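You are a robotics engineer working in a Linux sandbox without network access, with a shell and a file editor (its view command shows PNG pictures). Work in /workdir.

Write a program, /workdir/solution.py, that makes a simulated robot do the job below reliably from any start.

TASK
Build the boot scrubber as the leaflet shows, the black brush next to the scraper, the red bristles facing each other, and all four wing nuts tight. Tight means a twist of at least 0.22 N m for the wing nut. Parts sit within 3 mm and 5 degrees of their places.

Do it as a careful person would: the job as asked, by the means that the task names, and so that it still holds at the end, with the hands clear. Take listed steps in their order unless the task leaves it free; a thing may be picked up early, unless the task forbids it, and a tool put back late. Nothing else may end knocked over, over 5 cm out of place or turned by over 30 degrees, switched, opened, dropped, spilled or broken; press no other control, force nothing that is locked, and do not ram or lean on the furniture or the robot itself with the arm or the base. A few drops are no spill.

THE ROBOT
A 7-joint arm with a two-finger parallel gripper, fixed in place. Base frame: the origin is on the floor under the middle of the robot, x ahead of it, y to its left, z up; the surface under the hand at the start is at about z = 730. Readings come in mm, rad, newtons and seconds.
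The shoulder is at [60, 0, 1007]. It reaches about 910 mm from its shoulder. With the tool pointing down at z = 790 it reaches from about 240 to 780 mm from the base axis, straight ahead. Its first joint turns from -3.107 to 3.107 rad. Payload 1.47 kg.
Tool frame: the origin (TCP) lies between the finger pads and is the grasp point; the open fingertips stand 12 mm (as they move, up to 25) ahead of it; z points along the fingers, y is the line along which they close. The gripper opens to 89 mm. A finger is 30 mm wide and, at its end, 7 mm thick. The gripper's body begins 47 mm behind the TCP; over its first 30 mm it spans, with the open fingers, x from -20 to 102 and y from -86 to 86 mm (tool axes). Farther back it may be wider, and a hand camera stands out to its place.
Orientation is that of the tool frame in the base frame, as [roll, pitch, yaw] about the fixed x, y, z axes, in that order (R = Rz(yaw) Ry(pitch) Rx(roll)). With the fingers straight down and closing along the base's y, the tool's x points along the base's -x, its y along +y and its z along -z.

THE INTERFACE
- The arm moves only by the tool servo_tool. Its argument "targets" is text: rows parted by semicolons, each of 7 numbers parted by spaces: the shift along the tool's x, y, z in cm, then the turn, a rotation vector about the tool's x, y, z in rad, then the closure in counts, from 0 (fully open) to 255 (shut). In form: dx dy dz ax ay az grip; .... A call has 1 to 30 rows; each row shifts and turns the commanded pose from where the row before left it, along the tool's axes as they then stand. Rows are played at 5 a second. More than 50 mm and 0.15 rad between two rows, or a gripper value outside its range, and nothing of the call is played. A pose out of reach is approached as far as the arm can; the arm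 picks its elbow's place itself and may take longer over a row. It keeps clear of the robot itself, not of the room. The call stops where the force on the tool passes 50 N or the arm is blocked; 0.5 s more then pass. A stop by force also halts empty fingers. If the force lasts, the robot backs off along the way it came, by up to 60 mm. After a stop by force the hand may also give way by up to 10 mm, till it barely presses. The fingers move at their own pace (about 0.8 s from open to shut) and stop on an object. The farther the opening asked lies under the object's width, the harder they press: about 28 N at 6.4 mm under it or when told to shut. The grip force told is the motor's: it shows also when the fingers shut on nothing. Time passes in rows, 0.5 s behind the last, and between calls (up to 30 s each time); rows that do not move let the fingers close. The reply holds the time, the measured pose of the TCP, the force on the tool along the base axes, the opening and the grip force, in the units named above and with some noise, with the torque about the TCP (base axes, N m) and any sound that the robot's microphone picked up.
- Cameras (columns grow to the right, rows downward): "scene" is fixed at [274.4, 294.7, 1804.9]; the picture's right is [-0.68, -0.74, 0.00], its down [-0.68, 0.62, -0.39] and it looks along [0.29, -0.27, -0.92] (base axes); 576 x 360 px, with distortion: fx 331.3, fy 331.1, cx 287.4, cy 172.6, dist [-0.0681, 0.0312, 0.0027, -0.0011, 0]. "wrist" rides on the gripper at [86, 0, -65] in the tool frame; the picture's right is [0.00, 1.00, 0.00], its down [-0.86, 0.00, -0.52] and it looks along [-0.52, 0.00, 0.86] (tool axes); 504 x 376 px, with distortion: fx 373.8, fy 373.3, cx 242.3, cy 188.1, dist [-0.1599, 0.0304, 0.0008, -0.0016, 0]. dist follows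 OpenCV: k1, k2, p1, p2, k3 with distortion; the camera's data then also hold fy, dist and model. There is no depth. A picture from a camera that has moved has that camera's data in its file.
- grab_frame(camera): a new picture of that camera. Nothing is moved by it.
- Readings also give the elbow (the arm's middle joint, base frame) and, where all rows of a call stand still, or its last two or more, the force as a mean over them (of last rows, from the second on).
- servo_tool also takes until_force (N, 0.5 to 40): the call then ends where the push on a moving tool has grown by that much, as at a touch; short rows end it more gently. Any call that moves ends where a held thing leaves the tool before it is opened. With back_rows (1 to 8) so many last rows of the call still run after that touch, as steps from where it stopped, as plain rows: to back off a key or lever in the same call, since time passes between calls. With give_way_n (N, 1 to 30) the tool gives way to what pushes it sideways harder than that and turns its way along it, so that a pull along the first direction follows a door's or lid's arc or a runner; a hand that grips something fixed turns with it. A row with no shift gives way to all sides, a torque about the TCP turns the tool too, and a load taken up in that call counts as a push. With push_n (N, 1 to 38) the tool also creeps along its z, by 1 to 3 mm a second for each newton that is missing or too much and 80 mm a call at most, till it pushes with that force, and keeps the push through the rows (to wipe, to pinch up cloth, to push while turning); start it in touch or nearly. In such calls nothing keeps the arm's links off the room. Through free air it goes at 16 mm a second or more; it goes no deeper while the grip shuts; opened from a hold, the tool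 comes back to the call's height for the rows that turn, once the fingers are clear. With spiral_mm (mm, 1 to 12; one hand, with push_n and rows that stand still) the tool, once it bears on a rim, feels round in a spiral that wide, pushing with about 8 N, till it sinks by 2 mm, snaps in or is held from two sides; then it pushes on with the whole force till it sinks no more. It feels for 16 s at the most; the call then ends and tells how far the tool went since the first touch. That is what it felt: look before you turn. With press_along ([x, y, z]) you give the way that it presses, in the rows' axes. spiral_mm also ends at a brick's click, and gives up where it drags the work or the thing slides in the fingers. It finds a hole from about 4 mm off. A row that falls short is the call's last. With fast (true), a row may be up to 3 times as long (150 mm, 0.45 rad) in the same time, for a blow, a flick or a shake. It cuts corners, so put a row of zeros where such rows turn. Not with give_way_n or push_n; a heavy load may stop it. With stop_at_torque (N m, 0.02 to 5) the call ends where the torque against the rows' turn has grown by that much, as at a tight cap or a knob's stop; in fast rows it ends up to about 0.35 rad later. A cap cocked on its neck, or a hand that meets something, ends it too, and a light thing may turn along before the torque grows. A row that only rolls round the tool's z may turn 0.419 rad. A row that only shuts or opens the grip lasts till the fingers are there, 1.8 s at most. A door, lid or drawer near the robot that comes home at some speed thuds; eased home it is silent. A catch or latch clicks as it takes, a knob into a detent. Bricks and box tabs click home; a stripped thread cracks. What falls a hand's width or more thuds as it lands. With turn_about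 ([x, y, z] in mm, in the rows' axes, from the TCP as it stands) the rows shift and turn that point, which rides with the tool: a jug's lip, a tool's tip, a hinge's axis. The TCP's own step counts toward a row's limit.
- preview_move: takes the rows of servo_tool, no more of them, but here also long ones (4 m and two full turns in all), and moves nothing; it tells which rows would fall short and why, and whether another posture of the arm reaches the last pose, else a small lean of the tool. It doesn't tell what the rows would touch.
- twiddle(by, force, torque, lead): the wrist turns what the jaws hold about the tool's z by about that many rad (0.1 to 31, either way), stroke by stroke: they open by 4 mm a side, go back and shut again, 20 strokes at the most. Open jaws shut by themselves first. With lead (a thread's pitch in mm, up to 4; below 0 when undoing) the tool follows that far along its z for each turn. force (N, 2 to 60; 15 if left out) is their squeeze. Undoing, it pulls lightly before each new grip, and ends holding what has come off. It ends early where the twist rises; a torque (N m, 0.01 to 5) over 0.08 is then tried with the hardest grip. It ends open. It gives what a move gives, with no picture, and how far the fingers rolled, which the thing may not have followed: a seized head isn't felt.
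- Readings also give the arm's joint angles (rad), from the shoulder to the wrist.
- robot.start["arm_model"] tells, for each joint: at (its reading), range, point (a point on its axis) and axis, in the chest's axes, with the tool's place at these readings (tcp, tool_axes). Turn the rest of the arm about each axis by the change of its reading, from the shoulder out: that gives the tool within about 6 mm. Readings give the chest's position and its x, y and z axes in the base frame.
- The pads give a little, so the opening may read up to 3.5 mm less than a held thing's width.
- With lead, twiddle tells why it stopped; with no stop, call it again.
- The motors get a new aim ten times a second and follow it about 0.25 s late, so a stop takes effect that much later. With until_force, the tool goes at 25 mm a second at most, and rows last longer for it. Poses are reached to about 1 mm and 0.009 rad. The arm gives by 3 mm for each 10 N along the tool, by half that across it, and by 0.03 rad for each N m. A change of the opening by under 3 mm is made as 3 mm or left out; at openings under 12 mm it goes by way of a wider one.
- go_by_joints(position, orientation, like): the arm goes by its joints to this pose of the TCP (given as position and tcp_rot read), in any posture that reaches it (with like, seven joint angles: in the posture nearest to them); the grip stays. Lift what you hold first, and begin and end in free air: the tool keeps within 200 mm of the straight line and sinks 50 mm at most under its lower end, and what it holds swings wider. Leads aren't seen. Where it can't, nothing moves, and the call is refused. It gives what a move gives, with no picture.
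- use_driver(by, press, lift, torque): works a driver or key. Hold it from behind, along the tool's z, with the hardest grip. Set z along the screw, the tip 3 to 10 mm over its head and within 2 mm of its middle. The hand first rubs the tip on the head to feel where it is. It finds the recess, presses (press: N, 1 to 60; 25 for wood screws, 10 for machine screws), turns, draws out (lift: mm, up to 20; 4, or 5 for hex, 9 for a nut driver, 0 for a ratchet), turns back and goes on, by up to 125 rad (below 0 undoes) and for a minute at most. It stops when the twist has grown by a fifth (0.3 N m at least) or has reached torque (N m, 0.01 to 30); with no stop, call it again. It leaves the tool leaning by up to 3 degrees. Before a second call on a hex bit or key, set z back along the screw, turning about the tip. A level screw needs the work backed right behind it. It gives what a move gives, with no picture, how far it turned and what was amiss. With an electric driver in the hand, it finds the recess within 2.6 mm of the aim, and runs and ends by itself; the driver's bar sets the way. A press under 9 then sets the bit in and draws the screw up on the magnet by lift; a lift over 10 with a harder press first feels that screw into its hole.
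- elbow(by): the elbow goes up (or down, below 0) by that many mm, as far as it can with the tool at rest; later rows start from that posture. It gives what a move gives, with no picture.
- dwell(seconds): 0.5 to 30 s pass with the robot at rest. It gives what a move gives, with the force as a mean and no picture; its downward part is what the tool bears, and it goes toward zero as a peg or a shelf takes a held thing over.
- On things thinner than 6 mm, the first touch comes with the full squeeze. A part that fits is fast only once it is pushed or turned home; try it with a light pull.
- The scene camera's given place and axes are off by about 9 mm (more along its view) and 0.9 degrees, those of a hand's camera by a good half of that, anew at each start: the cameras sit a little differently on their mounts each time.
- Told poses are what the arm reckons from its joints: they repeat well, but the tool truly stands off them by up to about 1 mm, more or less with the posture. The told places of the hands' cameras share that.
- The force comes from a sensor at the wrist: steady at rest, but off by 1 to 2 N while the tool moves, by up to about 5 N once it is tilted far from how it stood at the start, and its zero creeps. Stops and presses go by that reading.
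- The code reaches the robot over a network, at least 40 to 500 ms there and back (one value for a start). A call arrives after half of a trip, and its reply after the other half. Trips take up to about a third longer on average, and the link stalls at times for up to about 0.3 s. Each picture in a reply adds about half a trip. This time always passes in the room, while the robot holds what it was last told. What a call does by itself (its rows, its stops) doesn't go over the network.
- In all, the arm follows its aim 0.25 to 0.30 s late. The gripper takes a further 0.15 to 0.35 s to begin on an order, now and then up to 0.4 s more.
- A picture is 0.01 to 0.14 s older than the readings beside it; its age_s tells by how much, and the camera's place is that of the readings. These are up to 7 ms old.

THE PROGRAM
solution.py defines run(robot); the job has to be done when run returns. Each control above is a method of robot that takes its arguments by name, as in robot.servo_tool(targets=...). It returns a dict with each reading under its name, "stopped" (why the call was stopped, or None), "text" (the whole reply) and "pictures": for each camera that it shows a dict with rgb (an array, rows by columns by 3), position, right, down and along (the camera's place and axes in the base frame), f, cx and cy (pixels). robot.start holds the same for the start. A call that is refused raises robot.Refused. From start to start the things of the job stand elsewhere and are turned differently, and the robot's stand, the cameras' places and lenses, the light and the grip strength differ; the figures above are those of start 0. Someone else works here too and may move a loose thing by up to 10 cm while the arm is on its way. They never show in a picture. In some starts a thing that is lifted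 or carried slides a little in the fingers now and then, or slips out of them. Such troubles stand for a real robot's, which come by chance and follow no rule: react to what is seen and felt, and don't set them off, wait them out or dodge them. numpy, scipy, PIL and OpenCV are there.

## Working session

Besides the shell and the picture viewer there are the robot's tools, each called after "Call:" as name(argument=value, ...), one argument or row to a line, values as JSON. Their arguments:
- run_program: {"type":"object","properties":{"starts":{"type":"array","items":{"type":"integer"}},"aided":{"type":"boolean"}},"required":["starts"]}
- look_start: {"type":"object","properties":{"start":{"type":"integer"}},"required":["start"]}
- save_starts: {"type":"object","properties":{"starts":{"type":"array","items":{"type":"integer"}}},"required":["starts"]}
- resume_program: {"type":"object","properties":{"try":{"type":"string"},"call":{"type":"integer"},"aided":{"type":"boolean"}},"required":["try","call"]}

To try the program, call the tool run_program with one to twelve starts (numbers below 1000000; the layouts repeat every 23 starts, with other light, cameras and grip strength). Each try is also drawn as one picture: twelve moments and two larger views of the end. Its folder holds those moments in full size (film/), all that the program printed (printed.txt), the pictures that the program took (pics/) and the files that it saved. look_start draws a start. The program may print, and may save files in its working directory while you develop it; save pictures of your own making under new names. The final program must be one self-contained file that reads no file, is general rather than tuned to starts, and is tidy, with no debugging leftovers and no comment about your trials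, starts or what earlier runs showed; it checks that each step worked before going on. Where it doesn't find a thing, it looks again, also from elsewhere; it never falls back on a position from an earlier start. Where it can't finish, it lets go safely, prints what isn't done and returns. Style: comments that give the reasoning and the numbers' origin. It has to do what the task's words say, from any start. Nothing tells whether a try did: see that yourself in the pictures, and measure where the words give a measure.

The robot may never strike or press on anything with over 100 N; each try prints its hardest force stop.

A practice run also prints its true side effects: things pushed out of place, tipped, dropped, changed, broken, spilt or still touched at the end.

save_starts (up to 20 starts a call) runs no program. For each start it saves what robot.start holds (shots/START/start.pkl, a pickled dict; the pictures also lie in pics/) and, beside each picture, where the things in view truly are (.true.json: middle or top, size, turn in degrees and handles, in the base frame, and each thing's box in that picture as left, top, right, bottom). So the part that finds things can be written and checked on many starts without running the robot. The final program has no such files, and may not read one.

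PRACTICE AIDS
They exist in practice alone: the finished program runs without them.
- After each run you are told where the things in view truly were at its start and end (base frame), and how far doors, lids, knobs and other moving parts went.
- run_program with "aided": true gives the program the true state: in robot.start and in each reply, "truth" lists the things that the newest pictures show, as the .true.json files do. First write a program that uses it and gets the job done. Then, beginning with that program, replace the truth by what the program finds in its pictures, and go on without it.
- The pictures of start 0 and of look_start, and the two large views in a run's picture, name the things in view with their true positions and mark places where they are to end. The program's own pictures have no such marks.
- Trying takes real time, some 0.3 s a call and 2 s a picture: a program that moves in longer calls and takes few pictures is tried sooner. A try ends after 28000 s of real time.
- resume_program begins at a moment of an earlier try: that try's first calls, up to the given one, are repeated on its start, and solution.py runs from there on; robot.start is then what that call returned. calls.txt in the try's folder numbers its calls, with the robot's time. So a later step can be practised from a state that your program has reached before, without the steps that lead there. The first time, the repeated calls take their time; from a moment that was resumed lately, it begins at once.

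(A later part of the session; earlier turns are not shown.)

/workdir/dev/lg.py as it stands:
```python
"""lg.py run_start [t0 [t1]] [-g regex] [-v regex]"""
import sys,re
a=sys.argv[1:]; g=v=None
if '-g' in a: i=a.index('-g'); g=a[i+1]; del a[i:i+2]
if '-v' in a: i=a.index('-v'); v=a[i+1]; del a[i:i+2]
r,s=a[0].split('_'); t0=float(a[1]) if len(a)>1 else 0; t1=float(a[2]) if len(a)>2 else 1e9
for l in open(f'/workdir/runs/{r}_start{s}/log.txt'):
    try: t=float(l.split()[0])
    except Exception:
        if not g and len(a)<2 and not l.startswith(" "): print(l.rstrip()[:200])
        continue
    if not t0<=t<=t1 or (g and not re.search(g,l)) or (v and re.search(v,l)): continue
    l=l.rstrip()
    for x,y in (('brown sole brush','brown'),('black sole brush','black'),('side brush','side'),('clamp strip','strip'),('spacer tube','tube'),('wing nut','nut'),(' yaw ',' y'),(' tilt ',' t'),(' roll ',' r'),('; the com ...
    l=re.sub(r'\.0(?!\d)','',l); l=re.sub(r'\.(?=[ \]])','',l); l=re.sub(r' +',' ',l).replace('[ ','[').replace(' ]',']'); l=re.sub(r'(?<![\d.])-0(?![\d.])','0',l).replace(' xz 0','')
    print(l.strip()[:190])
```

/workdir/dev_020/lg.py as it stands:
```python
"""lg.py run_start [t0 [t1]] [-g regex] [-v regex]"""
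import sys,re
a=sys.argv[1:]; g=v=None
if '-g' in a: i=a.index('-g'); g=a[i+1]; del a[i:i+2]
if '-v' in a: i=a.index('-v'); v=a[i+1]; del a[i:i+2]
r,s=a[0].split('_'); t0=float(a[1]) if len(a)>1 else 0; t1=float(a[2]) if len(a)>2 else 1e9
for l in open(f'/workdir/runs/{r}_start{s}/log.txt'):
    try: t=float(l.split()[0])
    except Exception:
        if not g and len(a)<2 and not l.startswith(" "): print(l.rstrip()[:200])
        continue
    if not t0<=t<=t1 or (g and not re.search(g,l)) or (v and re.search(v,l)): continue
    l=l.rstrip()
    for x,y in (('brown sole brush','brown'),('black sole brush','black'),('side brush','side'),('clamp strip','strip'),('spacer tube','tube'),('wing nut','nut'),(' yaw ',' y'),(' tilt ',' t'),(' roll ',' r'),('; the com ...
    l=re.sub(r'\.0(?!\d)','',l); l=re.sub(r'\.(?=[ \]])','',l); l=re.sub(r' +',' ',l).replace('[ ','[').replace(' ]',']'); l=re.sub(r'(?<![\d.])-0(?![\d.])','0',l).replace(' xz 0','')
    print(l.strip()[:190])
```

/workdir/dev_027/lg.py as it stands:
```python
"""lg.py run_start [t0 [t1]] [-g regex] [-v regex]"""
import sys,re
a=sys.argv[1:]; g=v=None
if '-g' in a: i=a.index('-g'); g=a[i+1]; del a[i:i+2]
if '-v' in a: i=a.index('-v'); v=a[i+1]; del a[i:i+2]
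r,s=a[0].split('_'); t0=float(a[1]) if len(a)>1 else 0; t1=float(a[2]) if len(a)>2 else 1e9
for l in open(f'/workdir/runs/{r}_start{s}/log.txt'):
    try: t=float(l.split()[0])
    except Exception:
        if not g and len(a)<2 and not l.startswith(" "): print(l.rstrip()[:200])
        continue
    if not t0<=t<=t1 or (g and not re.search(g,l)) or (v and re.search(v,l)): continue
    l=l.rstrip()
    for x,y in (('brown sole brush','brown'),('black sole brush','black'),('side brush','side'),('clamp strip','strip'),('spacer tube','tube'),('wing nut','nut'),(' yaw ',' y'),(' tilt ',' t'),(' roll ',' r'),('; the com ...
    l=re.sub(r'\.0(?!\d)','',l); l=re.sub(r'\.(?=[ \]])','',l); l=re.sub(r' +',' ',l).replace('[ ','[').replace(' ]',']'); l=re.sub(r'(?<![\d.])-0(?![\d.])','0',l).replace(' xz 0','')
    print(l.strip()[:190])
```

```bash
cd /workdir/dev; cat p4_scene.py
```

```text
# ----------------------------------------------------------------------------------------
# Finding things
# ----------------------------------------------------------------------------------------
CELL = 2.0    # mm a cell, in the maps that are searched from above
FLAT, LOOSE = np.array([10, 10, 0.3, 0.2, 0.2, 10]), np.array([10, 10, 6, 12, 12, 15])
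GRIPPED = np.array([0.6, 0.15, 0.25, 0.15, 0.3, 0.15])    # in the tool's axes: the pads leave little free
ROUGH_PLATE_HEIGHT = 748.0    # the table is at about 730, the board is 11 thick and the plate stands 7 high
# A true fit's contrast is mostly 0.7 to 1, a false one's under 0.6; what was found once is believed more readily.
CONVINCING, STILL_THERE = 0.68, 0.5
FARTHEST = 930.0    # mm from the robot's axis; beyond it the fingers cannot touch the table
COMPASS = np.array([X, -X, Y, -Y])


def colour_balance(view):
    """Channel gains that give the board, the largest warm surface in view, its usual colour."""
    colours = view.raw[::4, ::4].reshape(-1, 3) + 1
    colours = colours[colours.mean(1) > 0.6 * np.median(colours)]
    warmth = colours[:, 0] / colours[:, 1]
    warm = colours[warmth > np.mean(np.percentile(warmth, (10, 80)))]
    return np.array([150, 122, 89]) / np.median(warm, 0)


def uncovered(view, bodies, margin=5):
    """A mask of the pixels that none of the bodies covers."""
    mask = np.ones(view.raw.shape[:2], np.uint8)
    for solid, T in bodies:
        points = carry(T, np.vstack([solid.corners, solid.points[::4]]))
        points = points[(points - view.eye) @ view.camera[:3, 2] > 15]
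        if len(points):
            cv2.fillConvexPoly(mask, cv2.convexHull(view.project(points).clip(-3000, 3000).astype(np.int32)), 0)
    return cv2.erode(mask, np.ones((2 * margin + 1,) * 2)).astype(np.float32)


def evidence(view, material, mask, points):
    """The material's score at points in space, and whether they can be seen at all."""
    pixels = view.project(points)
    ahead = (points - view.eye) @ view.camera[:3, 2] > 20
    return view.sample(view.score[material], pixels), view.sample(mask, pixels) * view.within(pixels) * ahead


def patches(view, material, mask, size, frame, bounds, cell=CELL, least=0.3):
    """Strength and pose (best first) of the rectangles of a material that show in the plane z = 0 of `frame`."""
    xs, ys = (np.arange(low, high, cell) for low, high in bounds)
    if min(len(xs), len(ys)) < 10:
        return []
    grid = np.stack(np.meshgrid(xs, ys, [0.0]), -1)[:, :, 0]
    score, seen = (np.float32(a) for a in evidence(view, material, mask, carry(frame, grid)))
    if (score * seen).sum() * cell ** 2 < 0.3 * size[0] * size[1]:
        return []
    if material == "brass":
        score = cv2.morphologyEx(score, cv2.MORPH_CLOSE, np.ones((5, 5)))    # fills a nut's bore
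    if size[1] < 10:
        score = cv2.dilate(score, np.ones((3, 3)))    # an edge is hardly wider than a cell
    half = int((np.hypot(*size) / 2 + 8) / cell) + 1
    u, v = np.meshgrid(*[np.arange(-half, half + 1) * cell] * 2)
    best, best_yaw = np.full(score.shape, -1.0), np.zeros(score.shape)
    for yaw in np.arange(0, 180, 30 if size[0] < 50 else 5 if size[1] > 10 else 3):
        c, s = np.cos(np.radians(yaw)), np.sin(np.radians(yaw))
        out = np.maximum(abs(u * c + v * s) - size[0] / 2, abs(v * c - u * s) - size[1] / 2)
        inside, around = np.float32(out <= 0), np.float32((out > 4) & (out < 8 + cell))
        response = (cv2.filter2D((score + np.minimum(score, 1) - 1) * seen, -1, inside / inside.sum(), borderType=cv2.BORDER_CONSTANT)
                    - cv2.filter2D(score * seen, -1, around / around.sum(), borderType=cv2.BORDER_CONSTANT))
        best_yaw[response > best] = yaw
        best = np.maximum(best, response)
    found = []
    while best.max() > least and len(found) < 8:
        peak = np.unravel_index(best.argmax(), best.shape)
        place = pose(grid[peak]) @ turn(Z, best_yaw[peak])
        found.append((best[peak], frame @ place))
        local = abs(carry(inverse(place), grid))
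        best[(local[..., 0] < 0.8 * size[0]) & (local[..., 1] < max(size[1], 14))] = -1
    return found


class Scene:
    """What is known of the base and the parts."""

    def __init__(self, base):
        self.base, self.board, self.parts, self.last_seen = base, base, [], {}

    def ground(self, points):
        """The height of the table, the board, the plate or a built-in sole brush under each point."""
        board = self.board @ shift(np.mean(BOARD_X)), (np.ptp(BOARD_X) / 2, BOARD_Y[1]), BOARD_TOP
        height = TABLE_TOP
        for T, half_size, top in [board, (self.base, (115, 118), 0)] + [(part.T, (60, 20), BRISTLE_TOP) for part in self.soles()]:
            height = np.where((abs(carry(inverse(T), points)[..., :2]) < half_size).all(-1), top, height)
        return self.board[2, 3] + height

    def soles(self):
        return [part for part in self.parts if part.built_in and part.kind in (BROWN, BLACK)]

    def loose(self, kind):
        return [part for part in self.parts if part.kind.proper is kind and not part.built_in]

    def slack_nuts(self):
        return [part for part in self.parts if part.kind is NUT and part.built_in and not part.tight]

    def missing(self, kind):
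        return kind.count - sum(part.kind.proper is kind.proper for part in self.parts)

    def standing(self, but=None):
        return ([(solid, self.base) for solid in BASE_POSTS] + [(solid, self.board) for solid in BOARD_POSTS]
                + [body for part in self.parts if part is not but for body in part.bodies])

    def blockers(self, kind, T, views, but=None):
        """For each view, what may hide a part of this kind near pose T."""
        return [in_the_way(view, carry(T, kind.middle), kind.radius + 15,
                           self.standing(but) + finger_bodies(view.tool, view.opening)) for view in views]

    def mask(self, view, colour, but=None):
        """The pixels in which to look for a colour: not those of known parts, save for sole brushes that it may lie on."""
        open_to_view = [but] + [part for part in self.soles() if part.kind.colour != colour]
        others = [body for part in self.parts if part not in open_to_view for body in part.bodies]
        return uncovered(view, others + finger_bodies(view.tool, view.opening))

    def silhouette_guesses(self, kind, spot, views, but):
        """The poses of a small part whose shadows best cover its colour near `spot`, in all views."""
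        cell, side, slack = 1.5, 30, 9
        steps = (np.arange(side + 2 * slack) - slack - side // 2 + 0.5) * cell
        turned = np.array([rest[:3, :3] for rest in kind.rests])
        total, sights = 0, []
        for view in views:
            sight = unit(spot - view.eye)
            across = unit(np.cross(sight, X))
            axes = np.array([across, np.cross(sight, across)])
            plane = spot + steps[:, None, None] * axes[0] + steps[None, :, None] * axes[1]
            score, seen = evidence(view, kind.colour, self.mask(view, kind.colour, but), plane)
            low, high = np.percentile(score * seen, (30, 97))
            votes = np.clip(2 * (score - low) / max(high - low, 0.7) - 1, -1, 1) * seen
            windows = np.lib.stride_tricks.sliding_window_view(np.float32(votes), (side, side))
            index = ((axes @ turned) @ kind.filling.T / cell + side // 2).astype(int).clip(0, side - 1)
            shadows = np.zeros((len(turned), side * side), np.float32)
            np.put_along_axis(shadows, index[:, 0] * side + index[:, 1], 1, 1)
            gain = shadows @ windows.reshape(-1, side * side).T
            total = total + gain.max(1)
            if seen.mean() > 0.4:
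                sights.append((axes, (np.array(np.divmod(gain.argmax(1), 2 * slack + 1)).T - slack) * cell))
        guesses = []
        for k in {0, *np.argsort(-total)[:8 if kind is NUT else 3]}:    # upright is always worth a try
            # It lies on each line of sight, and (with a fifth of the weight) touches the ground.
            height = self.ground(spot) - ((kind.corners - kind.middle) @ turned[k][2]).min() - spot[2]
            offset = np.linalg.lstsq(np.vstack([axes for axes, _ in sights] + [0.2 * Z]),
                                     np.concatenate([found[k] for _, found in sights] + [[0.2 * height]]), rcond=None)[0]
            guesses.append(pose(spot + offset, turned[k]) @ pose(-kind.middle))
        return guesses

    def settled(self, kind, T, lever):
        """The pose in which a long part lies lowest across a step, with its weight acting `lever` off its middle."""
        (x0, y0, _), (x1, y1, _) = kind.solids[0].corners[[0, -1]]
        underside = np.array([(x, y, 0) for x in np.linspace(x0, x1, 25) for y in np.linspace(y0, y1, 40)])
        for _ in range(4):
            points, middle = carry(T, underside), carry(T, kind.solids[0].middle)
            rise, dx, dy = linprog([1, *lever[:2]], -np.c_[np.ones(len(points)), (points - middle)[:, :2]],
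                                   points[:, 2] - self.ground(points), bounds=[(None, None), (-0.3, 0.3), (-0.3, 0.3)]).x
            T = pose(middle + rise * Z, rotation_of((dy, -dx, 0))) @ pose(-middle) @ T
        return T

    def resting_poses(self, kind, T):
        """The ways in which a part seen near pose T can truly rest: level, or leaning on the board's edge."""
        axis = T[:3, 2]
        if kind is NUT and axis[2] < 0.96:
            return []
        level = unit(axis * (1, 1, 0)) if kind is TUBE and abs(axis[2]) < 0.7 else Z * np.sign(axis[2])
        T = pose(carry(T, kind.middle), rotation_of(swing(axis, level)) @ T[:3, :3]) @ pose(-kind.middle)
        corners, middle = carry(T, kind.corners), carry(T, kind.middle)
        supports = {STRIP: [SUPPORT_TOP], FLAT_SCRAPER: [BRISTLE_TOP]}.get(kind, [])
        floors = {*self.ground(middle + 6 * COMPASS), *(self.board[2, 3] + z for z in supports)}
        poses = [shift(z=floor - corners[:, 2].min()) @ T for floor in floors]
        if not kind.small and kind is not SCRAPER and np.ptp(self.ground(corners)) > 0:
            for leaning in [self.settled(kind, poses[0], 5 * way) for way in COMPASS]:
                if all(np.abs(leaning - other)[2, :3].max() > 0.03 for other in poses):
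                    poses.append(leaning)
        return poses

    def clearance(self, kind, T):
        """How far a pose floats over the ground; below 0 if it is sunk into it."""
        corners = carry(T, kind.corners)
        return (corners[:, 2] - np.min([self.ground(corners + 2 * way) for way in COMPASS], 0)).min()

    def grounded(self, kind, T, eye):
        """One view hardly tells distance: the pose slid along the line of sight till it touches the ground."""
        sight = unit(carry(T, kind.middle) - eye)
        for _ in range(3):
            T = pose(-sight * self.clearance(kind, T) / sight[2]) @ T
        return T

    def best_fit(self, kind, guesses, views, but=None):
        """The pose that explains the views best, and its contrast. A true resting pose counts as the likelier."""
        blockers = self.blockers(kind, guesses[0], views, but)

        def rated(T, spread, reaches):
            T = fit(kind.features, T, views, blockers, spread, pose(carry(T, kind.features[0].solids[0].middle)), reaches)
            value, length = contrast(kind.features, T, views, blockers)
            return value * min(1, length / kind.ample), T

        def best(ratings):
            return sorted(ratings, key=lambda rating: -rating[0])

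        if kind.small:
            rough = best(rated(T, LOOSE if kind is NUT else FLAT, (4, 2)) for T in guesses)
            free = best(rated(T, LOOSE, (2, 1, 0.6)) for _, T in rough[:3 if kind is NUT else 1])[0]
            landed = self.grounded(kind, free[1], views[0].eye)
            resting = best(rated(T, FLAT, (3, 1.5, 0.6)) for T in self.resting_poses(kind, landed) or [landed])[0]
            enough = free[0] - 0.04 if self.clearance(kind, free[1]) > -1.5 else 0
        else:
            # Stray bristles can draw a wide search off a guess that was good, so a narrow one is made as well.
            resting = best(rated(T, FLAT, reaches) for T in guesses for reaches in ((10, 5, 2), (2, 1)))[0]
            for _ in range(3):    # where it leans, its place and its lean depend on each other
                poses = self.resting_poses(kind, resting[1])
                resting = best(rated(T, FLAT, reaches) for T in poses for reaches in ((6, 3, 1.5, 0.6), (1.5, 0.6)))[0]
                if len(poses) == 1:
                    break
            free = rated(resting[1], LOOSE, (10, 6, 4, 2, 1))
            enough = min(free[0] - 0.12, 0.6)
        value, T = resting if resting[0] >= enough else free
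        return T, value

    def over_base(self, T, view):
        """What may hide the plate's outline if the base is at pose T."""
        built = [(solid, T @ inverse(self.base) @ part.T) for part in self.parts if part.built_in for solid in part.kind.solids]
        return built + view.load + finger_bodies(view.tool, view.opening)

    def base_has_moved(self, view):
        value, length = contrast([PLATE_OUTLINE], self.base, [view], [self.over_base(self.base, view)])
        return length > 50 and value < 0.3    # 5 mm off its place it scores under 0.1

    def follow_base(self, views):
        """The base stands loose on the board. If it has been shifted, what is built in has gone with it."""
        def rated(T):
            blockers = [self.over_base(T, view) for view in views]
            T = fit([PLATE_OUTLINE], T, views, blockers, FLAT * (2, 2, 0.1, 0.1, 0.1, 1), T, (20, 10, 5, 2, 1, 0.6))
            return contrast([PLATE_OUTLINE], T, views, blockers)[0], T

        others = [placed(T, (*T[:2, 3], self.base[2, 3])) for T in plates_in(views[0])[:2]]
        value, T = max(map(rated, [self.base] + others), key=lambda rating: rating[0])
        self.base_rating = value, step_between(self.base, T)  #DEV
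        if value > STILL_THERE and np.linalg.norm(carry(T, PLATE.corners) - carry(self.base, PLATE.corners), axis=1).max() > 1:
            for part in self.parts:
                part.T = T @ inverse(self.base) @ part.T if part.built_in else part.T
            self.base = T

    def follow_nut(self, nut, views):
        """Measure how high on its stud a nut is, and how it is turned. False if it is not there."""
        blockers = self.blockers(NUT, nut.T, views, nut)
        guesses = [pose((*nut.T[:2, 3], self.base[2, 3] + z)) @ turn(Z, yaw)
                   for z in np.linspace(NUT_SEAT, THREAD_START, 4) for yaw in range(0, 180, 15)]
        guesses.sort(key=lambda T: -contrast(NUT.features, T, views, blockers)[0])
        fits = [fit(NUT.features, T, views, blockers, np.array([0.3, 0.3, 3, 0.2, 0.2, 15]), T, (3, 1.5, 0.6)) for T in guesses[:4]]
        value, T = max(((contrast(NUT.features[:1], T, views, blockers)[0], T) for T in fits), key=lambda rating: rating[0])
        nut.T, nut.value = placed(turn(Z, heading(T)), (*nut.T[:2, 3], max(T[2, 3], self.base[2, 3] + NUT_SEAT))), value
        return value > STILL_THERE

    def confirm(self, part, views):
        """Measure a known part anew; False if it is no longer there."""
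        kind = part.kind
        guesses = self.silhouette_guesses(kind, part.middle, views, part) if kind.small else []
        T, value = self.best_fit(kind, guesses + [part.T], views, part)
        ways_up = [other for other in KINDS if other.proper is kind.proper]
        if len(ways_up) > 1 and (kind.proper in self.last_seen or kind is not kind.proper or part.tries > 1):    # it may have fallen over
            spot = carry(T @ inverse(kind.rests[0]), (0, 0, 0))
            foot = placed(turn(Z, heading(T)), (*spot[:2], self.ground(spot)))
            fits = [(other, *self.best_fit(other, [foot @ rest for rest in other.rests], views, part)) for other in ways_up]
            log('     ways up', round(value, 2), [round(f[2], 2) for f in fits])  #DEV
            kind, T, value = max([(kind, T, value)] + fits, key=lambda fit: fit[2] + 0.05 * (fit[0] is kind.proper))
        # It may have been moved between the pictures, so the last one must not speak against it.
        newest, length = contrast(kind.features, T, views[-1:], self.blockers(kind, T, views[-1:], part))
        part.value = np.round([value, newest], 2).tolist()  #DEV
        if value < STILL_THERE or newest < 0.25 and length > 0.6 * kind.ample:
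            return False
        part.kind, part.T = kind, T
        return True

    def showing(self, point, views, but=None):
        """The (at most three) nearest of the views that show a point."""
        clear = [view for view in views if view.within(view.project(point), 12) and not hidden(
            view, point[None], in_the_way(view, point, 0, self.standing(but) + finger_bodies(view.tool, view.opening)), 0.95)]
        return sorted(clear, key=lambda view: np.linalg.norm(view.eye - point))[:3]

    def forget_what_has_gone(self, views):
        for part in [part for part in self.parts if not part.built_in]:
            kind, seen_in = part.kind, self.showing(part.middle, views, part)
            value, length = contrast(kind.features, part.T, seen_in, self.blockers(kind, part.T, seen_in, part))
            if length > 0.85 * kind.ample and value < STILL_THERE and not self.confirm(part, seen_in):
                self.forget(part)

    def forget(self, part):
        self.parts.remove(part)
        self.last_seen[part.kind.proper] = part.middle

    def seeds(self, kind, view):
        """Where the view has patches of the kind's colour, with their strengths."""
        length, width, height = kind.patch
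        frame = self.board @ shift(z=BOARD_TOP + height - (5 if kind.small else 0))
        seen = carry(inverse(frame), view.at_height(view.size * np.array([(0, 0), (1, 0), (0, 1), (1, 1)]), frame[2, 3]))
        bounds = np.clip([seen.min(0)[:2], seen.max(0)[:2]], (-380, 40 - HALF_BENCH), (260, HALF_BENCH - 40)).T
        found = patches(view, kind.colour, self.mask(view, kind.colour), (length, width), frame, bounds)
        for _, seed in found:
            seed[:3, 3] = view.at_height(view.project(seed[:3, 3]), self.ground(seed[:3, 3]) + height)[0]
        return [(strength, seed, view) for strength, seed in found]

    def search(self, views, least=CONVINCING):
        """Add the parts that the views show and that are not known yet."""
        for kind in filter(self.missing, KINDS):
            for _, seed, view in sorted((s for view in views for s in self.seeds(kind, view)), key=lambda s: -s[0])[:24]:
                spot = seed[:3, 3]
                if not self.missing(kind) or self.occupied(spot) or np.hypot(*spot[:2]) > FARTHEST:
                    continue
                seen_in = self.showing(spot, views) or [view]
                guesses = (self.silhouette_guesses(kind, spot, seen_in, None) if kind.small else
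                           [seed @ shift(z=-kind.patch[2]) @ rest for rest in kind.rests])
                T, value = self.best_fit(kind, guesses, seen_in)
                if value > least and not self.occupied(carry(T, kind.middle)):
                    self.parts.append(Part(kind, T))
                    self.parts[-1].value = value  #DEV

    def occupied(self, point):
        bodies = [(*body, 0 if part in self.soles() else 5) for part in self.parts for body in part.bodies]
        return any(solid.gap(carry(inverse(T), [point]))[0] < margin for solid, T, margin in bodies + [(LEAFLET, self.board, 5)])


def plates_in(view):
    """Where the green plate may be, best first. The kit is laid out with the scraper's end towards the robot."""
    frame = shift(z=ROUGH_PLATE_HEIGHT)
    seen = view.at_height(view.size * np.array([(0, 0), (1, 0), (0, 1), (1, 1)]), ROUGH_PLATE_HEIGHT)[:, :2]
    found = patches(view, "green", uncovered(view, finger_bodies(view.tool, view.opening)), (234, 234), frame,
                    np.array([seen.min(0), seen.max(0)]).T, cell=4.0, least=0.4)
    return [placed(turn(Z, (heading(T) + 45) % 90 - 45), T[:3, 3]) for _, T in found]


def calibrate(views, base):
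    """The camera's place on the gripper and the base's pose, from the outlines of the fingers and the plate."""
    spread = np.r_[5, 5, 5, np.radians([1, 1, 1]), 15, 15, 8, np.radians([0.1, 0.1, 5])]
    step = np.zeros(12)

    def base_for(x):
        for view in views:
            view.mount = nudged(STATED_MOUNT, x[:6])
        return nudged(base, x[6:])

    for reach in (12, 8, 4, 2, 1, 0.6, 0.6):
        T = base_for(step)
        plates = [Edges(view, PLATE_OUTLINE, T, finger_bodies(view.tool, view.opening), 1.5 * reach) for view in views]
        fingers = [(Edges(view, FINGER_FRONTS[side], frame, finger_bodies(view.tool, view.opening)[1 - side::2], reach), frame)
                   for view in views for side, frame in enumerate(finger_frames(view.tool, view.opening))]

        def misfit(x):
            moved = base_for(x)
            return np.concatenate([0.6 * e.misfit(moved) for e in plates] + [e.misfit(frame) for e, frame in fingers])

        step = robust_steps(misfit, step, spread)
    base = base_for(step)
    return views[0].mount, base


def pose_in_hand(kind, held, view):
    """A held part's pose in the tool frame, measured anew; None if it is not as expected, and no slide explains that."""
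    fingers, pads = [finger_bodies(view.tool, view.opening)], shift(z=fingertip(view.opening) - 5)
    down = view.tool[:3, :3].T @ -Z * (1, 0, 1)
    expected = contrast(kind.features_in_hand[:1], view.tool @ held, [view], fingers)[1]
    view.rating = expected,  #DEV
    if expected < 12:    # too little of it shows to tell anything
        return held

    def rated(slide, pitch):
        guess = view.tool @ pose(slide * down) @ pads @ turn(Y, pitch) @ inverse(pads) @ held
        spread = GRIPPED * (2.5 if kind in (SIDE, STRIP) else 1, 1, 3 if slide else 1, 1, 10 if pitch else 1, 1)
        T = fit(kind.features_in_hand, guess, [view], fingers, spread, view.tool @ pads, (3, 2, 1, 0.6))
        value, length = contrast(kind.features_in_hand[:1], T, [view], fingers)
        return value * min(1, length / (0.7 * expected)) - 0.06 * bool(slide) - 0.005 * slide, inverse(view.tool) @ T

    # Its weight may draw it down the pads, and may pivot it on them; the simplest explanation that fits is taken.
    for pitches, least in (((0,), STILL_THERE), ((-6, 6, -15, 15), CONVINCING)):
        value, T = max((rated(slide, pitch) for slide in (0, 2.5, 5, 7.5, 10) for pitch in pitches), key=lambda rating: rating[0])
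        view.rating += value,  #DEV
        if value > least:
            return T
    return None
```

```bash
cd /workdir/dev; cat p3_parts.py
```

```text
# ----------------------------------------------------------------------------------------
# The kit. Sizes were measured in close pictures of the hand camera.
# ----------------------------------------------------------------------------------------
# An outline to look for: the union of `solids`, save where `masks` lie before or behind it.
# Bristles are ragged by `roughness` mm.
Feature = namedtuple("Feature", "material solids masks roughness", defaults=([], 0.0))

# The base's frame has its origin in the middle of the plate's top, x away from the scraper.
BOARD_TOP, TABLE_TOP, STUD_TOP, RIM_TOP, POST_TOP = -7.0, -18.0, 87.0, 10.0, 30.0
BOARD_X, BOARD_Y = (-180.0, 140.0), (-390.0, 390.0)
POCKETS_X, SLOT_X = (-50.0, 12.0, 74.0), -98.0
STUDS_X, STUDS_Y = (80.0, -56.0), (92.0, -92.0)
STUDS = [(x, y) for x in STUDS_X for y in STUDS_Y]
BRISTLE_TOP = 38.0    # of the sole brushes in their pockets
BRUSH_SEAT, STRIP_SEAT, NUT_SEAT = 36.0, 70.0, 73.0    # tube 36, side brush 34, strip 3
THREAD_START = 80.0    # a nut slides down its stud this far before the thread takes it
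SHOULDER = 70.5    # under its thread a stud is a little thicker, and a hole's rim can catch there
SUPPORT_TOP = BOARD_TOP + 9

PLATE = Solid([p for x in (-102.8, 102.8) for y in (-105.8, 105.8) for z in (-5, 0) for p in ring(12.5, z, x, y, 16)], 4)
PLATE_OUTLINE = Feature("green", [PLATE])
BASE_POSTS = ([cylinder(4, (0, STUD_TOP), x, y, 6, 6) for x, y in STUDS]
              + [box((-105, -91), (58 * s, 76 * s), (0, POST_TOP), 6) for s in (-1, 1)])
BASE_FLATS = [box((-115, 115), (-118, 118), (-30, 0), 8)] + [box((x - 25, x + 25), (-65, 65), (0, RIM_TOP), 8) for x in POCKETS_X]
# The board's frame is that of the base in its place on it. It has bars for the strips, blocks for the
# scraper and pegs for the tubes, and the leaflet leans back behind its left half.
BOARD_POSTS = ([box((x - 4, x + 4), (151 * s, 193 * s), (BOARD_TOP, SUPPORT_TOP), 6) for x in (-20, 69) for s in (-1, 1)]
               + [box((-111, -90), (y - 7, y + 7), (BOARD_TOP, BOARD_TOP + 13), 6) for y in (-345, -255)]
               + [cylinder(3, (BOARD_TOP, BOARD_TOP + 10), -140, y, 6, 6) for y in (186, 242, 298, 354)])
LEAFLET = Solid([(x, y, z) for y in (90, 490) for x, z in ((140, TABLE_TOP), (400, TABLE_TOP), (400, 280), (330, 280))], 20)
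# A wall stands 660 mm from the board's middle, so the hand keeps within this distance of it on both sides.
HALF_BENCH = 610.0
BOARD_FLATS = ([box(BOARD_X, BOARD_Y, (-30, BOARD_TOP), 8), LEAFLET]
               + [box((-500, 300), (HALF_BENCH * s, 700 * s), (TABLE_TOP, 600), 50) for s in (-1, 1)])


def rounded_block(length, width, height, radius):
    ways = unit(np.array([w for w in itertools.product((-1, 0, 1), repeat=3) if any(w)], float))
    core = itertools.product((radius - length / 2, length / 2 - radius), (radius - width / 2, width / 2 - radius),
                             (radius, height - radius))
    return Solid([corner + radius * way for corner in core for way in ways])


def tapered(lower, upper):
    return Solid([(sx * x, sy * y, z) for x, y, z in (lower, upper) for sx in (-1, 1) for sy in (-1, 1)])


def holes(radius, z):
    return Feature("shade", [cylinder(radius, (z - 0.02, z), x, spacing=9) for x in (-68, 68)])


class Kind:
    """A sort of part. Its frame has the origin in the middle of its foot, x along it and z up as built in."""

    def __init__(self, name, count, solids, features, patch, rests, twins, in_hand=None, colour=None, ample=None):
        self.name, self.count, self.solids, self.features = name, count, solids, features
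        # In the hand, bristles are too near to give a clean outline. The first feature is the one that always shows.
        self.features_in_hand = in_hand or features
        self.colour = colour or features[0].material
        self.patch = patch    # length, width and height of the patch of that colour, which gives it away from above
        self.rests = rests    # how it may lie, seen from the foot of that patch
        self.twins = twins    # the turns that leave it looking the same
        self.corners = np.vstack([s.corners for s in solids])
        self.middle = (self.corners.min(0) + self.corners.max(0)) / 2
        self.radius = np.linalg.norm(self.corners - self.middle, axis=1).max()
        self.ample = ample or 3.5 * self.radius    # mm of outline that have to show for a fit to count in full
        self.small = self.radius < 30
        # A part that has fallen over is a kind of its own. These are its proper kind, and its pose as such.
        self.proper, self.proper_pose = self, AS_IS
        if self.small:
            grid = np.stack(np.meshgrid(*[np.arange(-21, 37, 1.2)] * 3), -1).reshape(-1, 3)
            self.filling = grid[np.min([s.gap(grid) for s in solids], 0) < 0] - self.middle


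AS_IS, HALF_TURN = np.eye(4), turn(Z, 180)


def upside_down(axis, height):
    return shift(z=height) @ turn(axis, 180)


def sole_brush(black):
    block, tufts = rounded_block(120, 40, 15.5, 2), box((-53.5, 53.5), (-13.5, 13.5), (15.5, 29))
    strays = tapered((56, 17, 15.5), (61, 23, 39))
    solids, twins = [box((-60, 60), (-20, 20), (0, 38), 4)], [AS_IS, HALF_TURN]
    if black:
        features = [Feature("black", [block], [strays]), Feature("black", [block, tapered((54, 14, 15.5), (55, 15, 31))], [], 1.5)]
        return Kind("black sole brush", 1, solids, features, (120, 42, 18), [AS_IS], twins, features[:1])
    return Kind("brown sole brush", 2, solids, [Feature("brown", [tufts], [], 1.5)], (109, 30, 24), [AS_IS], twins,
                [Feature("wood", [block], [strays])])


def scraper():
    top = [(-70, 50), (-50, 50), (-40, 44), (40, 44), (50, 50), (70, 50)]
    edge = [plate([a, b, (b[0], b[1] - 0.05), (a[0], a[1] - 0.05)], 4) for a, b in zip(top, top[1:])]
    edge.sort(key=lambda s: abs(s.middle[0]))
    return Kind("scraper", 1, [box((-70, 70), (-2, 2), (0, 47), 4)], [Feature("steel", edge)],
                (140, 5, 47), [AS_IS], [AS_IS, HALF_TURN])


def spacer_tube():
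    body = cylinder(10, (0, 36))
    return Kind("spacer tube", 4, [body], [Feature("black", [body])], (22, 16, 14),
                [AS_IS] + [turn(Z, yaw) @ turn(X, 90) for yaw in range(0, 180, 12)], [AS_IS, upside_down(Y, 36)])


def side_brush():
    block, tufts = box((-92, 92), (-15, 15), (0, 34)), box((-82, 82), (15, 39.5), (4, 30))
    features = [Feature("red", [tufts], [block], 1.5), holes(4.75, 34)]
    return Kind("side brush", 2, [box((-92, 92), (-15, 15), (0, 34), 4), box((-82, 82), (15, 42), (3, 31), 4)], features,
                (162, 25, 24), [shift(y=-27), HALF_TURN @ shift(y=-27)], [AS_IS], [features[1], Feature("wood", [block])], ample=230)


def clamp_strip():
    body = box((-90, 90), (-14, 14), (0, 3))
    return Kind("clamp strip", 2, [body], [Feature("steel", [body]), holes(5.15, 3)],
                (180, 28, 10), [shift(z=SUPPORT_TOP - BOARD_TOP), AS_IS], [AS_IS, HALF_TURN])


def wing_nut():
    wing = [(7, 1), (12.5, 4.3), (18.7, 11.7), (19.3, 17.5), (16, 20.7), (11.5, 19), (7, 10)]
    solids = [cylinder(8, (0, 9.6))] + [plate([(s * x, z) for x, z in wing], 2.8, 1.5) for s in (-1, 1)]
    # It comes to rest in many ways, so all are tried, about 22 degrees apart.
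    rests = [turn(Z, yaw) @ turn(X, lean) @ turn(Z, roll) for lean in np.arange(0, 181, 22.5)
             for yaw in np.linspace(0, 360, max(1, round(16 * np.sin(np.radians(lean)))), endpoint=False)
             for roll in np.arange(0, 180, 22.5)]
    return Kind("wing nut", 4, solids, [Feature("yellow", solids), Feature("brass", solids)], (16, 10, 9), rests, [AS_IS, HALF_TURN],
                colour="brass", ample=150)


def fallen(kind, roll, patch, features=None):
    """A long part that lies rolled over by so many degrees, in a frame that is level again."""
    length, width, height = abs(turn(X, 90 * round(roll / 90))[:3, :3] @ np.ptp(kind.corners, axis=0))
    T = shift(z=height / 2) @ turn(X, roll) @ pose(-kind.middle)

    def moved(solids):
        return [Solid(carry(T, solid.corners), solid.spacing) for solid in solids]

    features = [f._replace(solids=moved(f.solids), masks=moved(f.masks)) for f in features or kind.features]
    across = np.vstack([solid.corners for solid in features[0].solids])[:, 1]
    centred = shift(y=-(across.min() + across.max()) / 2)
    body = box((-length / 2, length / 2), (-width / 2, width / 2), (0, height), 4)
    variant = Kind(kind.name, kind.count, [body], features, patch, [centred, HALF_TURN @ centred], [AS_IS], ample=kind.ample)
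    variant.proper, variant.proper_pose = kind, T
    return variant


BROWN, BLACK = sole_brush(black=False), sole_brush(black=True)
SCRAPER, TUBE, SIDE, STRIP, NUT = scraper(), spacer_tube(), side_brush(), clamp_strip(), wing_nut()
SCRAPER_FACE = [plate([(-70, 0), (70, 0), (70, 44), (-70, 44)], 4)] + [
    plate([(30 * s, 38), (70 * s, 38), (70 * s, 50), (50 * s, 50)], 4) for s in (-1, 1)]
FLAT_SCRAPER = fallen(SCRAPER, -90, (140, 46, 4), [Feature("mirror", SCRAPER_FACE)])
# On its side a sole brush rests on its block's edge and its bristles' tips, 8 degrees past square.
SOLE_BLOCK, SOLE_TUFTS = rounded_block(120, 40, 17.5, 2), box((-54, 54), (-15, 15), (17.5, 37))
FALLEN_BRUSHES = [
    fallen(SIDE, 90, (162, 26, 50), SIDE.features[:1]),
    fallen(BROWN, 98, (109, 22, 30), [Feature("brown", [SOLE_TUFTS], [SOLE_BLOCK], 1.0), Feature("pale", [SOLE_BLOCK], [], 0.5)]),
    fallen(BLACK, 98, (120, 40, 30), [Feature("black", [SOLE_BLOCK, SOLE_TUFTS], [], 0.5)])]
KINDS = [SIDE, BROWN, BLACK, *FALLEN_BRUSHES, STRIP, SCRAPER, FLAT_SCRAPER, TUBE, NUT]
WING_TIPS = [(-19.3, 0, 15), (19.3, 0, 15)]
# From how high each kind of part is guided into its seat.
ENTRY = {BROWN: RIM_TOP, BLACK: RIM_TOP, SCRAPER: POST_TOP, TUBE: STUD_TOP, SIDE: STUD_TOP, STRIP: STUD_TOP, NUT: STUD_TOP}


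class Part:
    def __init__(self, kind, T):
        self.kind, self.T, self.tries = kind, T, 0
        self.built_in = self.run_down = self.tight = False

    @property
    def middle(self):
        return carry(self.T, self.kind.middle)

    @property
    def bodies(self):
        return [(solid, self.T) for solid in self.kind.solids]


# ----------------------------------------------------------------------------------------
# The gripper's shape, in the tool frame
# ----------------------------------------------------------------------------------------
def fingertip(opening):
    """How far the fingertips stand ahead of the TCP: they swing on links 55 mm long."""
    return 23.6 - 55 + np.sqrt(55 ** 2 - (opening / 2 - 8.9) ** 2)


PADS = [box((-13.85, 13.85), (0, 2 * s), (-42, -0.6), 1.5) for s in (-1, 1)]
BLADES = [box((-15, 15), (2 * s, 8.05 * s), (-46, 0), 1.5) for s in (-1, 1)]
KNUCKLES = [box((-14, 14), (8 * s, 14 * s), (-46, -15), 3) for s in (-1, 1)]
LINKS = [Solid([(x, s * y, z) for x in (-20, 20) for y, z in ((0, -36), (24, -36), (0, -75), (42, -75))], 5) for s in (-1, 1)]
# The outer links' elbows stand out farthest; they were felt out against a built-in side brush.
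ELBOWS = [Solid([(x, s * y, z) for x in (-13, 13) for y, z in ((20, -50), (31, -54), (50, -65), (55, -72), (55, -90), (20, -90))], 4)
          for s in (-1, 1)]
GRIPPER_BODY = [box((-20, 20), (-55, 55), (-77, -47), 10), box((20, 103), (-48, 48), (-110, -47), 10),
                box((-42, 42), (-55, 55), (-170, -77), 10)]


def finger_frames(tool, opening):
    return [tool @ shift(0, s * opening / 2, fingertip(opening)) for s in (-1, 1)]


def finger_bodies(tool, opening):
    frames = finger_frames(tool, opening)
    return [(pair[side], frames[side]) for pair in (PADS, BLADES, KNUCKLES, LINKS) for side in (0, 1)]


def skin(solid, spacing):
    """Points all over a solid's surface."""
    spans = zip(solid.corners.min(0), solid.corners.max(0))
    grid = np.array(list(itertools.product(*[np.linspace(a, b, int((b - a) / spacing) + 2) for a, b in spans])))
    return np.vstack([solid.corners, solid.points, grid[abs(solid.gap(grid) + spacing / 2) < spacing / 2 + 0.01]])


# The front 33 mm of each finger are what the camera's place is measured by.
FINGER_FRONTS = [Feature("dark", [box((-13.85, 13.85), (0, 2 * s), (-33, -0.6)), box((-15, 15), (2 * s, 8.05 * s), (-33, 0))],
                         [box((-15, 15), (0, 8 * s), (-46, -33)), KNUCKLES[side], LINKS[side]]) for side, s in enumerate((-1, 1))]
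```

```bash
cd /workdir/dev; cat p2_view.py; python3 lg.py 029_161 380 470 | cut -c1-200 | head -60
```

```text
# ----------------------------------------------------------------------------------------
# Pictures of the hand camera, and fitting outlines to them
# ----------------------------------------------------------------------------------------
# The camera's stated place on the gripper; its true place is measured in every run.
STATED_MOUNT = pose((86, 0, -65), unit(np.array([[0, 1, 0], [-0.8568, 0, -0.5157], [-0.5157, 0, 0.8568]])).T)


def ramp(value, zero, one):
    return np.clip((value - zero) / (one - zero), 0, 1)


class View:
    def __init__(self, picture, opening, mount, balance):
        u, _, vt = np.linalg.svd(np.array([picture["right"], picture["down"], picture["along"]]).T)
        self.tool = pose(picture["position"], u @ vt) @ inverse(STATED_MOUNT)
        self.opening, self.mount = opening, mount
        self.load = []    # the bodies of a part that is in the fingers
        self.raw = picture["rgb"].astype(np.float32)
        self.size = np.array(self.raw.shape[1::-1])
        self.focal = np.array([picture["f"], picture.get("fy", picture["f"])])
        self.centre = np.array([picture["cx"], picture["cy"]])
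        self.lens = np.array(picture.get("dist", np.zeros(5)), float)
        self.set_balance(balance)

    def set_balance(self, balance):
        """Scores from 0 to 1 for each material, once the board has its usual colour."""
        self.rgb = self.raw * np.float32(balance)
        r, g, b = cv2.split(cv2.GaussianBlur(self.rgb, (0, 0), 0.7) + 3)
        light = (r + g + b) / 3
        glint = ramp(self.raw[..., 0], 200, 230) * ramp(g / r, 0.87, 0.92) * ramp(b / g, 0.96, 0.88)
        black = np.maximum(ramp(light, 110, 75) * ramp(g / r, 1.13, 1.06) * ramp(b / r, 0.74, 0.86),
                           ramp(light, 62, 44) * ramp(g / r, 1.32, 1.22) * ramp(g / r, 0.70, 0.77))
        brass = np.maximum(ramp(b / g, 0.60, 0.44) * ramp(g / r, 0.56, 0.64), glint * ramp(g / r, 1.08, 1.04))
        steel = ramp(b / r, 0.72, 0.90) * ramp(g / r, 1.12, 1.05)
        self.score = {
            "green": ramp(g / r, 0.88, 1.04),
            "dark": ramp(light, 85, 45),
            # The grey mat in shadow is nearly black too, so this score goes on rising with darkness.
            "black": black * (1 + 1.2 * np.log(np.clip(80 / light, 1, 2.6))),
            "brass": brass,
            # Thin brass edges blur into the grey mat or a shiny strip; against those, being yellowish is enough.
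            "yellow": brass + np.maximum(brass, ramp(b / g, 0.90, 0.72)),
            "red": ramp(g / r, 0.52, 0.42) * ramp(b / g, 0.60, 0.72),
            "brown": ramp(g / r, 0.79, 0.73) * ramp(g / r, 0.48, 0.56) * ramp(b / g, 0.58, 0.68) * ramp(r, 150, 120),
            "wood": ramp(g / r, 0.98, 0.90) * ramp(g / r, 0.62, 0.72) * ramp(light, 35, 60),
            "pale": ramp(b / g - light / 1300, 0.66, 0.61) * ramp(g / r, 0.72, 0.77) * ramp(g / r, 0.94, 0.89),
            "steel": steel,
            # On something grey, flat steel only stands out where it mirrors the ceiling's light.
            "mirror": steel * (1 + ramp(light, 175, 225)),
            "shade": -np.log(light),
        }

    @property
    def camera(self):
        return self.tool @ self.mount

    @property
    def eye(self):
        return self.camera[:3, 3]

    def project(self, points):
        q = carry(inverse(self.camera), points)
        n = q[..., :2] / np.maximum(q[..., 2:], 1.0)
        x, y = n[..., 0], n[..., 1]
        r2 = np.minimum(x * x + y * y, 2.0)
        k1, k2, p1, p2, k3 = self.lens
        bent = n * (1 + r2 * (k1 + r2 * (k2 + r2 * k3)))[..., None]
        bent += np.stack([2 * p1 * x * y + p2 * (r2 + 2 * x * x), p1 * (r2 + 2 * y * y) + 2 * p2 * x * y], -1)
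        return bent * self.focal + self.centre

    def rays(self, pixels):
        n = (np.array(pixels, float).reshape(-1, 1, 2) - self.centre) / self.focal
        n = cv2.undistortPointsIter(n, np.eye(3), self.lens, None, None, (cv2.TERM_CRITERIA_COUNT, 20, 0))
        return np.c_[n[:, 0], np.ones(len(n))] @ self.camera[:3, :3].T

    def at_height(self, pixels, z):
        rays = self.rays(pixels)
        return self.eye + rays * (z - self.eye[2]) / rays[:, 2:]

    def pixel_size(self, points):
        return np.linalg.norm(points - self.eye, axis=-1) / self.focal[0]

    def within(self, pixels, margin=2):
        return ((pixels >= margin) & (pixels <= self.size - 1 - margin)).all(-1)

    @staticmethod
    def sample(image, pixels):
        pixels = np.float32(pixels)
        return cv2.remap(image, pixels[..., 0], pixels[..., 1], cv2.INTER_LINEAR, borderMode=cv2.BORDER_REPLICATE)


def in_the_way(view, middle, radius, bodies):
    """Those (solid, pose) bodies that may hide some of the ball round `middle`."""
    sight, distance = unit(middle - view.eye), np.linalg.norm(middle - view.eye)
    near = []
    for solid, T in bodies:
        to_body = carry(T, solid.middle) - view.eye
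        along = np.clip(to_body @ sight, 0, distance)
        if np.linalg.norm(to_body - along * sight) < solid.radius + radius * min(1, (along + solid.radius) / distance):
            near.append((solid, T))
    return near


def hidden(view, points, bodies, before=0.999):
    """Which points have one of the (solid, pose) bodies in their line of sight."""
    result = np.zeros(len(points), bool)
    for solid, T in bodies:
        back = inverse(T)
        result |= solid.entry(carry(back, view.eye), carry(back, points)) < before
    return result


def outline(view, feature, T, blockers=()):
    """The visible outline of a feature at pose T: points in its frame, outward normals in the picture."""
    eye, own = carry(inverse(T), view.eye), [(s, T) for s in feature.solids + feature.masks]
    found = []
    for k, solid in enumerate(feature.solids):
        rim = solid.on_outline(eye)
        points, tangents = solid.points[rim], solid.tangents[rim]
        out = unit(np.cross(tangents, points - eye))
        out *= np.sign((out * (points - solid.middle)).sum(1))[:, None]
        pixels = view.project(carry(T, points))
        normals = unit(view.project(carry(T, points + 0.1 * tangents)) - pixels)[:, ::-1] * (1, -1)
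        out *= 2.5 * view.pixel_size(carry(T, points))[:, None]
        beside = carry(T, points + out)
        normals *= np.sign((normals * (view.project(beside) - pixels)).sum(1))[:, None]
        keep = view.within(pixels, 4) & ~hidden(view, beside, own[:k] + own[k + 1:], np.inf)
        keep &= ~hidden(view, beside, blockers, 1.0) & ~hidden(view, carry(T, points - out), blockers)
        found.append((points[keep], normals[keep]))
    return [np.concatenate(column) for column in zip(*found)]


def find_edges(view, material, pixels, normals, reach):
    """Along each normal, the pixel where the material ends, and by how much its score drops."""
    steps = np.arange(-reach - 2, reach + 2.25, 0.5)
    profile = view.sample(view.score[material], pixels[:, None] + steps[:, None] * normals[:, None])
    drop = (profile[:, :-8] + profile[:, 2:-6] - profile[:, 6:-2] - profile[:, 8:]) / 2
    steps = steps[4:-4]
    best = (drop * (1 - 0.5 * (steps / reach) ** 2)).argmax(1)
    offset = steps[best]
    # The scores saturate, so the edge is refined to where the two sides' colours mix by half.
    near = np.arange(-2.5, 2.75, 0.5)
    for _ in range(2):
        colours = view.sample(view.rgb, pixels[:, None] + (offset[:, None] + near)[..., None] * normals[:, None])
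        inner, outer = colours[:, :2].mean(1, keepdims=True), colours[:, -2:].mean(1, keepdims=True)
        share = ((colours - outer) * (inner - outer)).sum(2) / (((inner - outer) ** 2).sum(2) + 1e-3)
        offset = offset + np.clip((np.clip(share, 0, 1).mean(1) - 0.5) * 5.5, -1, 1)
    edges = pixels + offset[:, None] * normals
    return edges, drop[np.arange(len(best)), best] * view.within(edges, 3)


class Edges:
    """The edges in a picture that lie within `reach` mm of a feature's outline."""

    def __init__(self, view, feature, T, blockers, reach):
        self.view = view
        self.points, self.normals = outline(view, feature, T, blockers)
        self.pixels, self.noise = np.zeros((0, 2)), 1.0
        if len(self.points):
            size = np.median(view.pixel_size(carry(T, self.points)))
            reach = np.clip(max(reach, 2 * feature.roughness) / size, 2, 40)
            pixels, drop = find_edges(view, feature.material, view.project(carry(T, self.points)), self.normals, reach)
            clear = drop > 0.35
            self.points, self.normals, self.pixels = self.points[clear], self.normals[clear], pixels[clear]
            self.noise = reach / 4

    def misfit(self, T):
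        return ((self.view.project(carry(T, self.points)) - self.pixels) * self.normals).sum(1) / self.noise


def robust_steps(misfit, x, spread, rounds=3):
    """Gauss-Newton with Cauchy weights, and a prior of the given spread round x = 0."""
    for _ in range(rounds):
        r = misfit(x)
        J = np.stack([(misfit(x + d) - r) * 1e3 for d in np.diag(spread * 1e-3)], 1)
        weight = 0.25 / (1 + r * r)    # neighbouring edge points err together, so each counts a quarter
        x = x - spread * np.linalg.solve(J.T @ (J * weight[:, None]) + np.eye(len(x)), J.T @ (weight * r) + x / spread)
    return x


def fit(features, T, views, blockers, spread, frame, reaches):
    """Move pose T till the outlines lie on the pictures' edges; spread is (mm x 3, degrees x 3) in `frame`."""
    inside, spread = inverse(frame) @ T, np.r_[spread[:3], np.radians(spread[3:])]
    step = np.zeros(6)
    for reach in reaches:
        edges = [Edges(view, feature, nudged(frame, step) @ inside, near, reach)
                 for view, near in zip(views, blockers) for feature in features]

        def misfit(x):
            moved = nudged(frame, x) @ inside
            return np.concatenate([e.misfit(moved) for e in edges])

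        step = robust_steps(misfit, step, spread)
    return nudged(frame, step) @ inside


def contrast(features, T, views, blockers):
    """How well pose T explains the pictures (1 = the material ends all along the outline), and mm of outline seen."""
    drops = []
    for view, near in zip(views, blockers):
        for feature in features:
            points, normals = outline(view, feature, T, near)
            if len(points):
                points = carry(T, points)
                across = normals * (1.5 + (0.4 + 1.5 * feature.roughness) / view.pixel_size(points))[:, None]
                inner, outer = view.sample(view.score[feature.material], view.project(points) + np.stack([-across, across]))
                drops += list(np.clip(inner - outer, 0, 1))
    return float(np.mean(drops)) if drops else 0.0, 2.0 * len(drops)


383.1 pressed 0 0.66 f [0.3 0.4 0.5]
387.4 seen 55 black [799.8 -287.3 760.6] y32 t0 [0.99 0.99] | [802 -286 760] y32 t0
396.3 seen 56 black [799.4 -287.3 760.6] y32 t0 [1 1] | [802 -286 760] y32 t0
396.3 plan stage y32 t25 r0 w 40 58 cost 61 -> [401.2 -110.1 730.2] y-68 t25 r0
403 grip 40 off [-0.3 -0.4 0.3] f [-0.2 0.4 0.2]
412.5 TOPPLE black [799.4 -287.3 760.6] y32 t0 95.64 up 74.58 y-136 t-2 r-84
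420.9 TEST TROUBLE no clear way was found
420.9 TEST TROUBLE no clear way was found
420.9 TEST TROUBLE no clear way was found
420.9 TROUBLE no clear way was found
420.9 TROUBLE no clear way was found
420.9 TROUBLE no clear way was found
420.9 TROUBLE no clear way was found
420.9 TROUBLE no clear way was found
420.9 TROUBLE no clear way was found
420.9 TROUBLE no clear way was found
420.9 TROUBLE no clear way was found
420.9 TROUBLE no clear way was found
420.9 TROUBLE no clear way was found
420.9 TROUBLE no clear way was found
420.9 TROUBLE no clear way was found
420.9 TEST TROUBLE a black could not be built in
420.9 TEST TROUBLE no clear way was found
420.9 fetch scraper [565 -310.7 764.7] y90 t0 call 199
420.9 TROUBLE no clear way was found
420.9 fetch scraper [565 -310.7 764.7] y90 t0 call 199
420.9 TROUBLE no clear way was found
420.9 fetch scraper [565 -310.7 764.7] y90 t0 call 199
420.9 TROUBLE no clear way was found
420.9 fetch scraper [565 -310.7 764.7] y90 t0 call 199
420.9 TROUBLE no clear way was found
420.9 fetch scraper [565 -310.7 764.7] y90 t0 call 199
420.9 TROUBLE no clear way was found
420.9 fetch scraper [565 -310.7 764.7] y90 t0 call 199
420.9 TROUBLE no clear way was found
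420.9 fetch scraper [565 -310.7 764.7] y90 t0 call 199
420.9 TROUBLE no clear way was found
420.9 fetch scraper [565 -310.7 764.7] y90 t0 call 199
420.9 TROUBLE no clear way was found
420.9 fetch scraper [565 -310.7 764.7] y90 t0 call 199
420.9 TROUBLE no clear way was found
420.9 fetch scraper [565 -310.7 764.7] y90 t0 call 199
420.9 TROUBLE no clear way was found
420.9 fetch scraper [565 -310.7 764.7] y90 t0 call 199
420.9 TROUBLE no clear way was found
420.9 fetch scraper [565 -310.7 764.7] y90 t0 call 199
420.9 TROUBLE no clear way was found
420.9 TEST TROUBLE a scraper could not be built in
420.9 TEST TROUBLE no clear way was found
432 seen 57 side [695.9 244.1 758.4] y180 t0 [0.93 0.93] | [698 245 758] y-90 t0
432 plan final y180 t0 r0 w 57 75 cost 0 -> [683.2 -102.2 784.4] y0 t0 r0
438.8 grip 56.8 off [0.8 0.4 -0.3] f [0.4 0 -0.2]
445.8 TOPPLE side [695.9 244.1 758.4] y180 t0 88.73 up 73.74 y-153 t0 r-89
450.9 astray [20.9 13.5 11.4] [25 12.5 8.7] 1 {'fast': True} False
452.4 astray [-17.4 -11.2 -11.6] [0.1 0.5 -1.7] 3 {} False
457.5 pictures [58] | [459 -525 758] y163 t90
457.5 ways up 0 [0 0.27]
457.5 found scraper [540.8 -313.7 764.7] y87 t0 0.89 | [540 -312 766] y-93 t8
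457.5 found nut [443.8 -236.5 738] y155 t98 xz 7 0.85 | [453 -237 739] y154 t82
457.5 end 614.78
```

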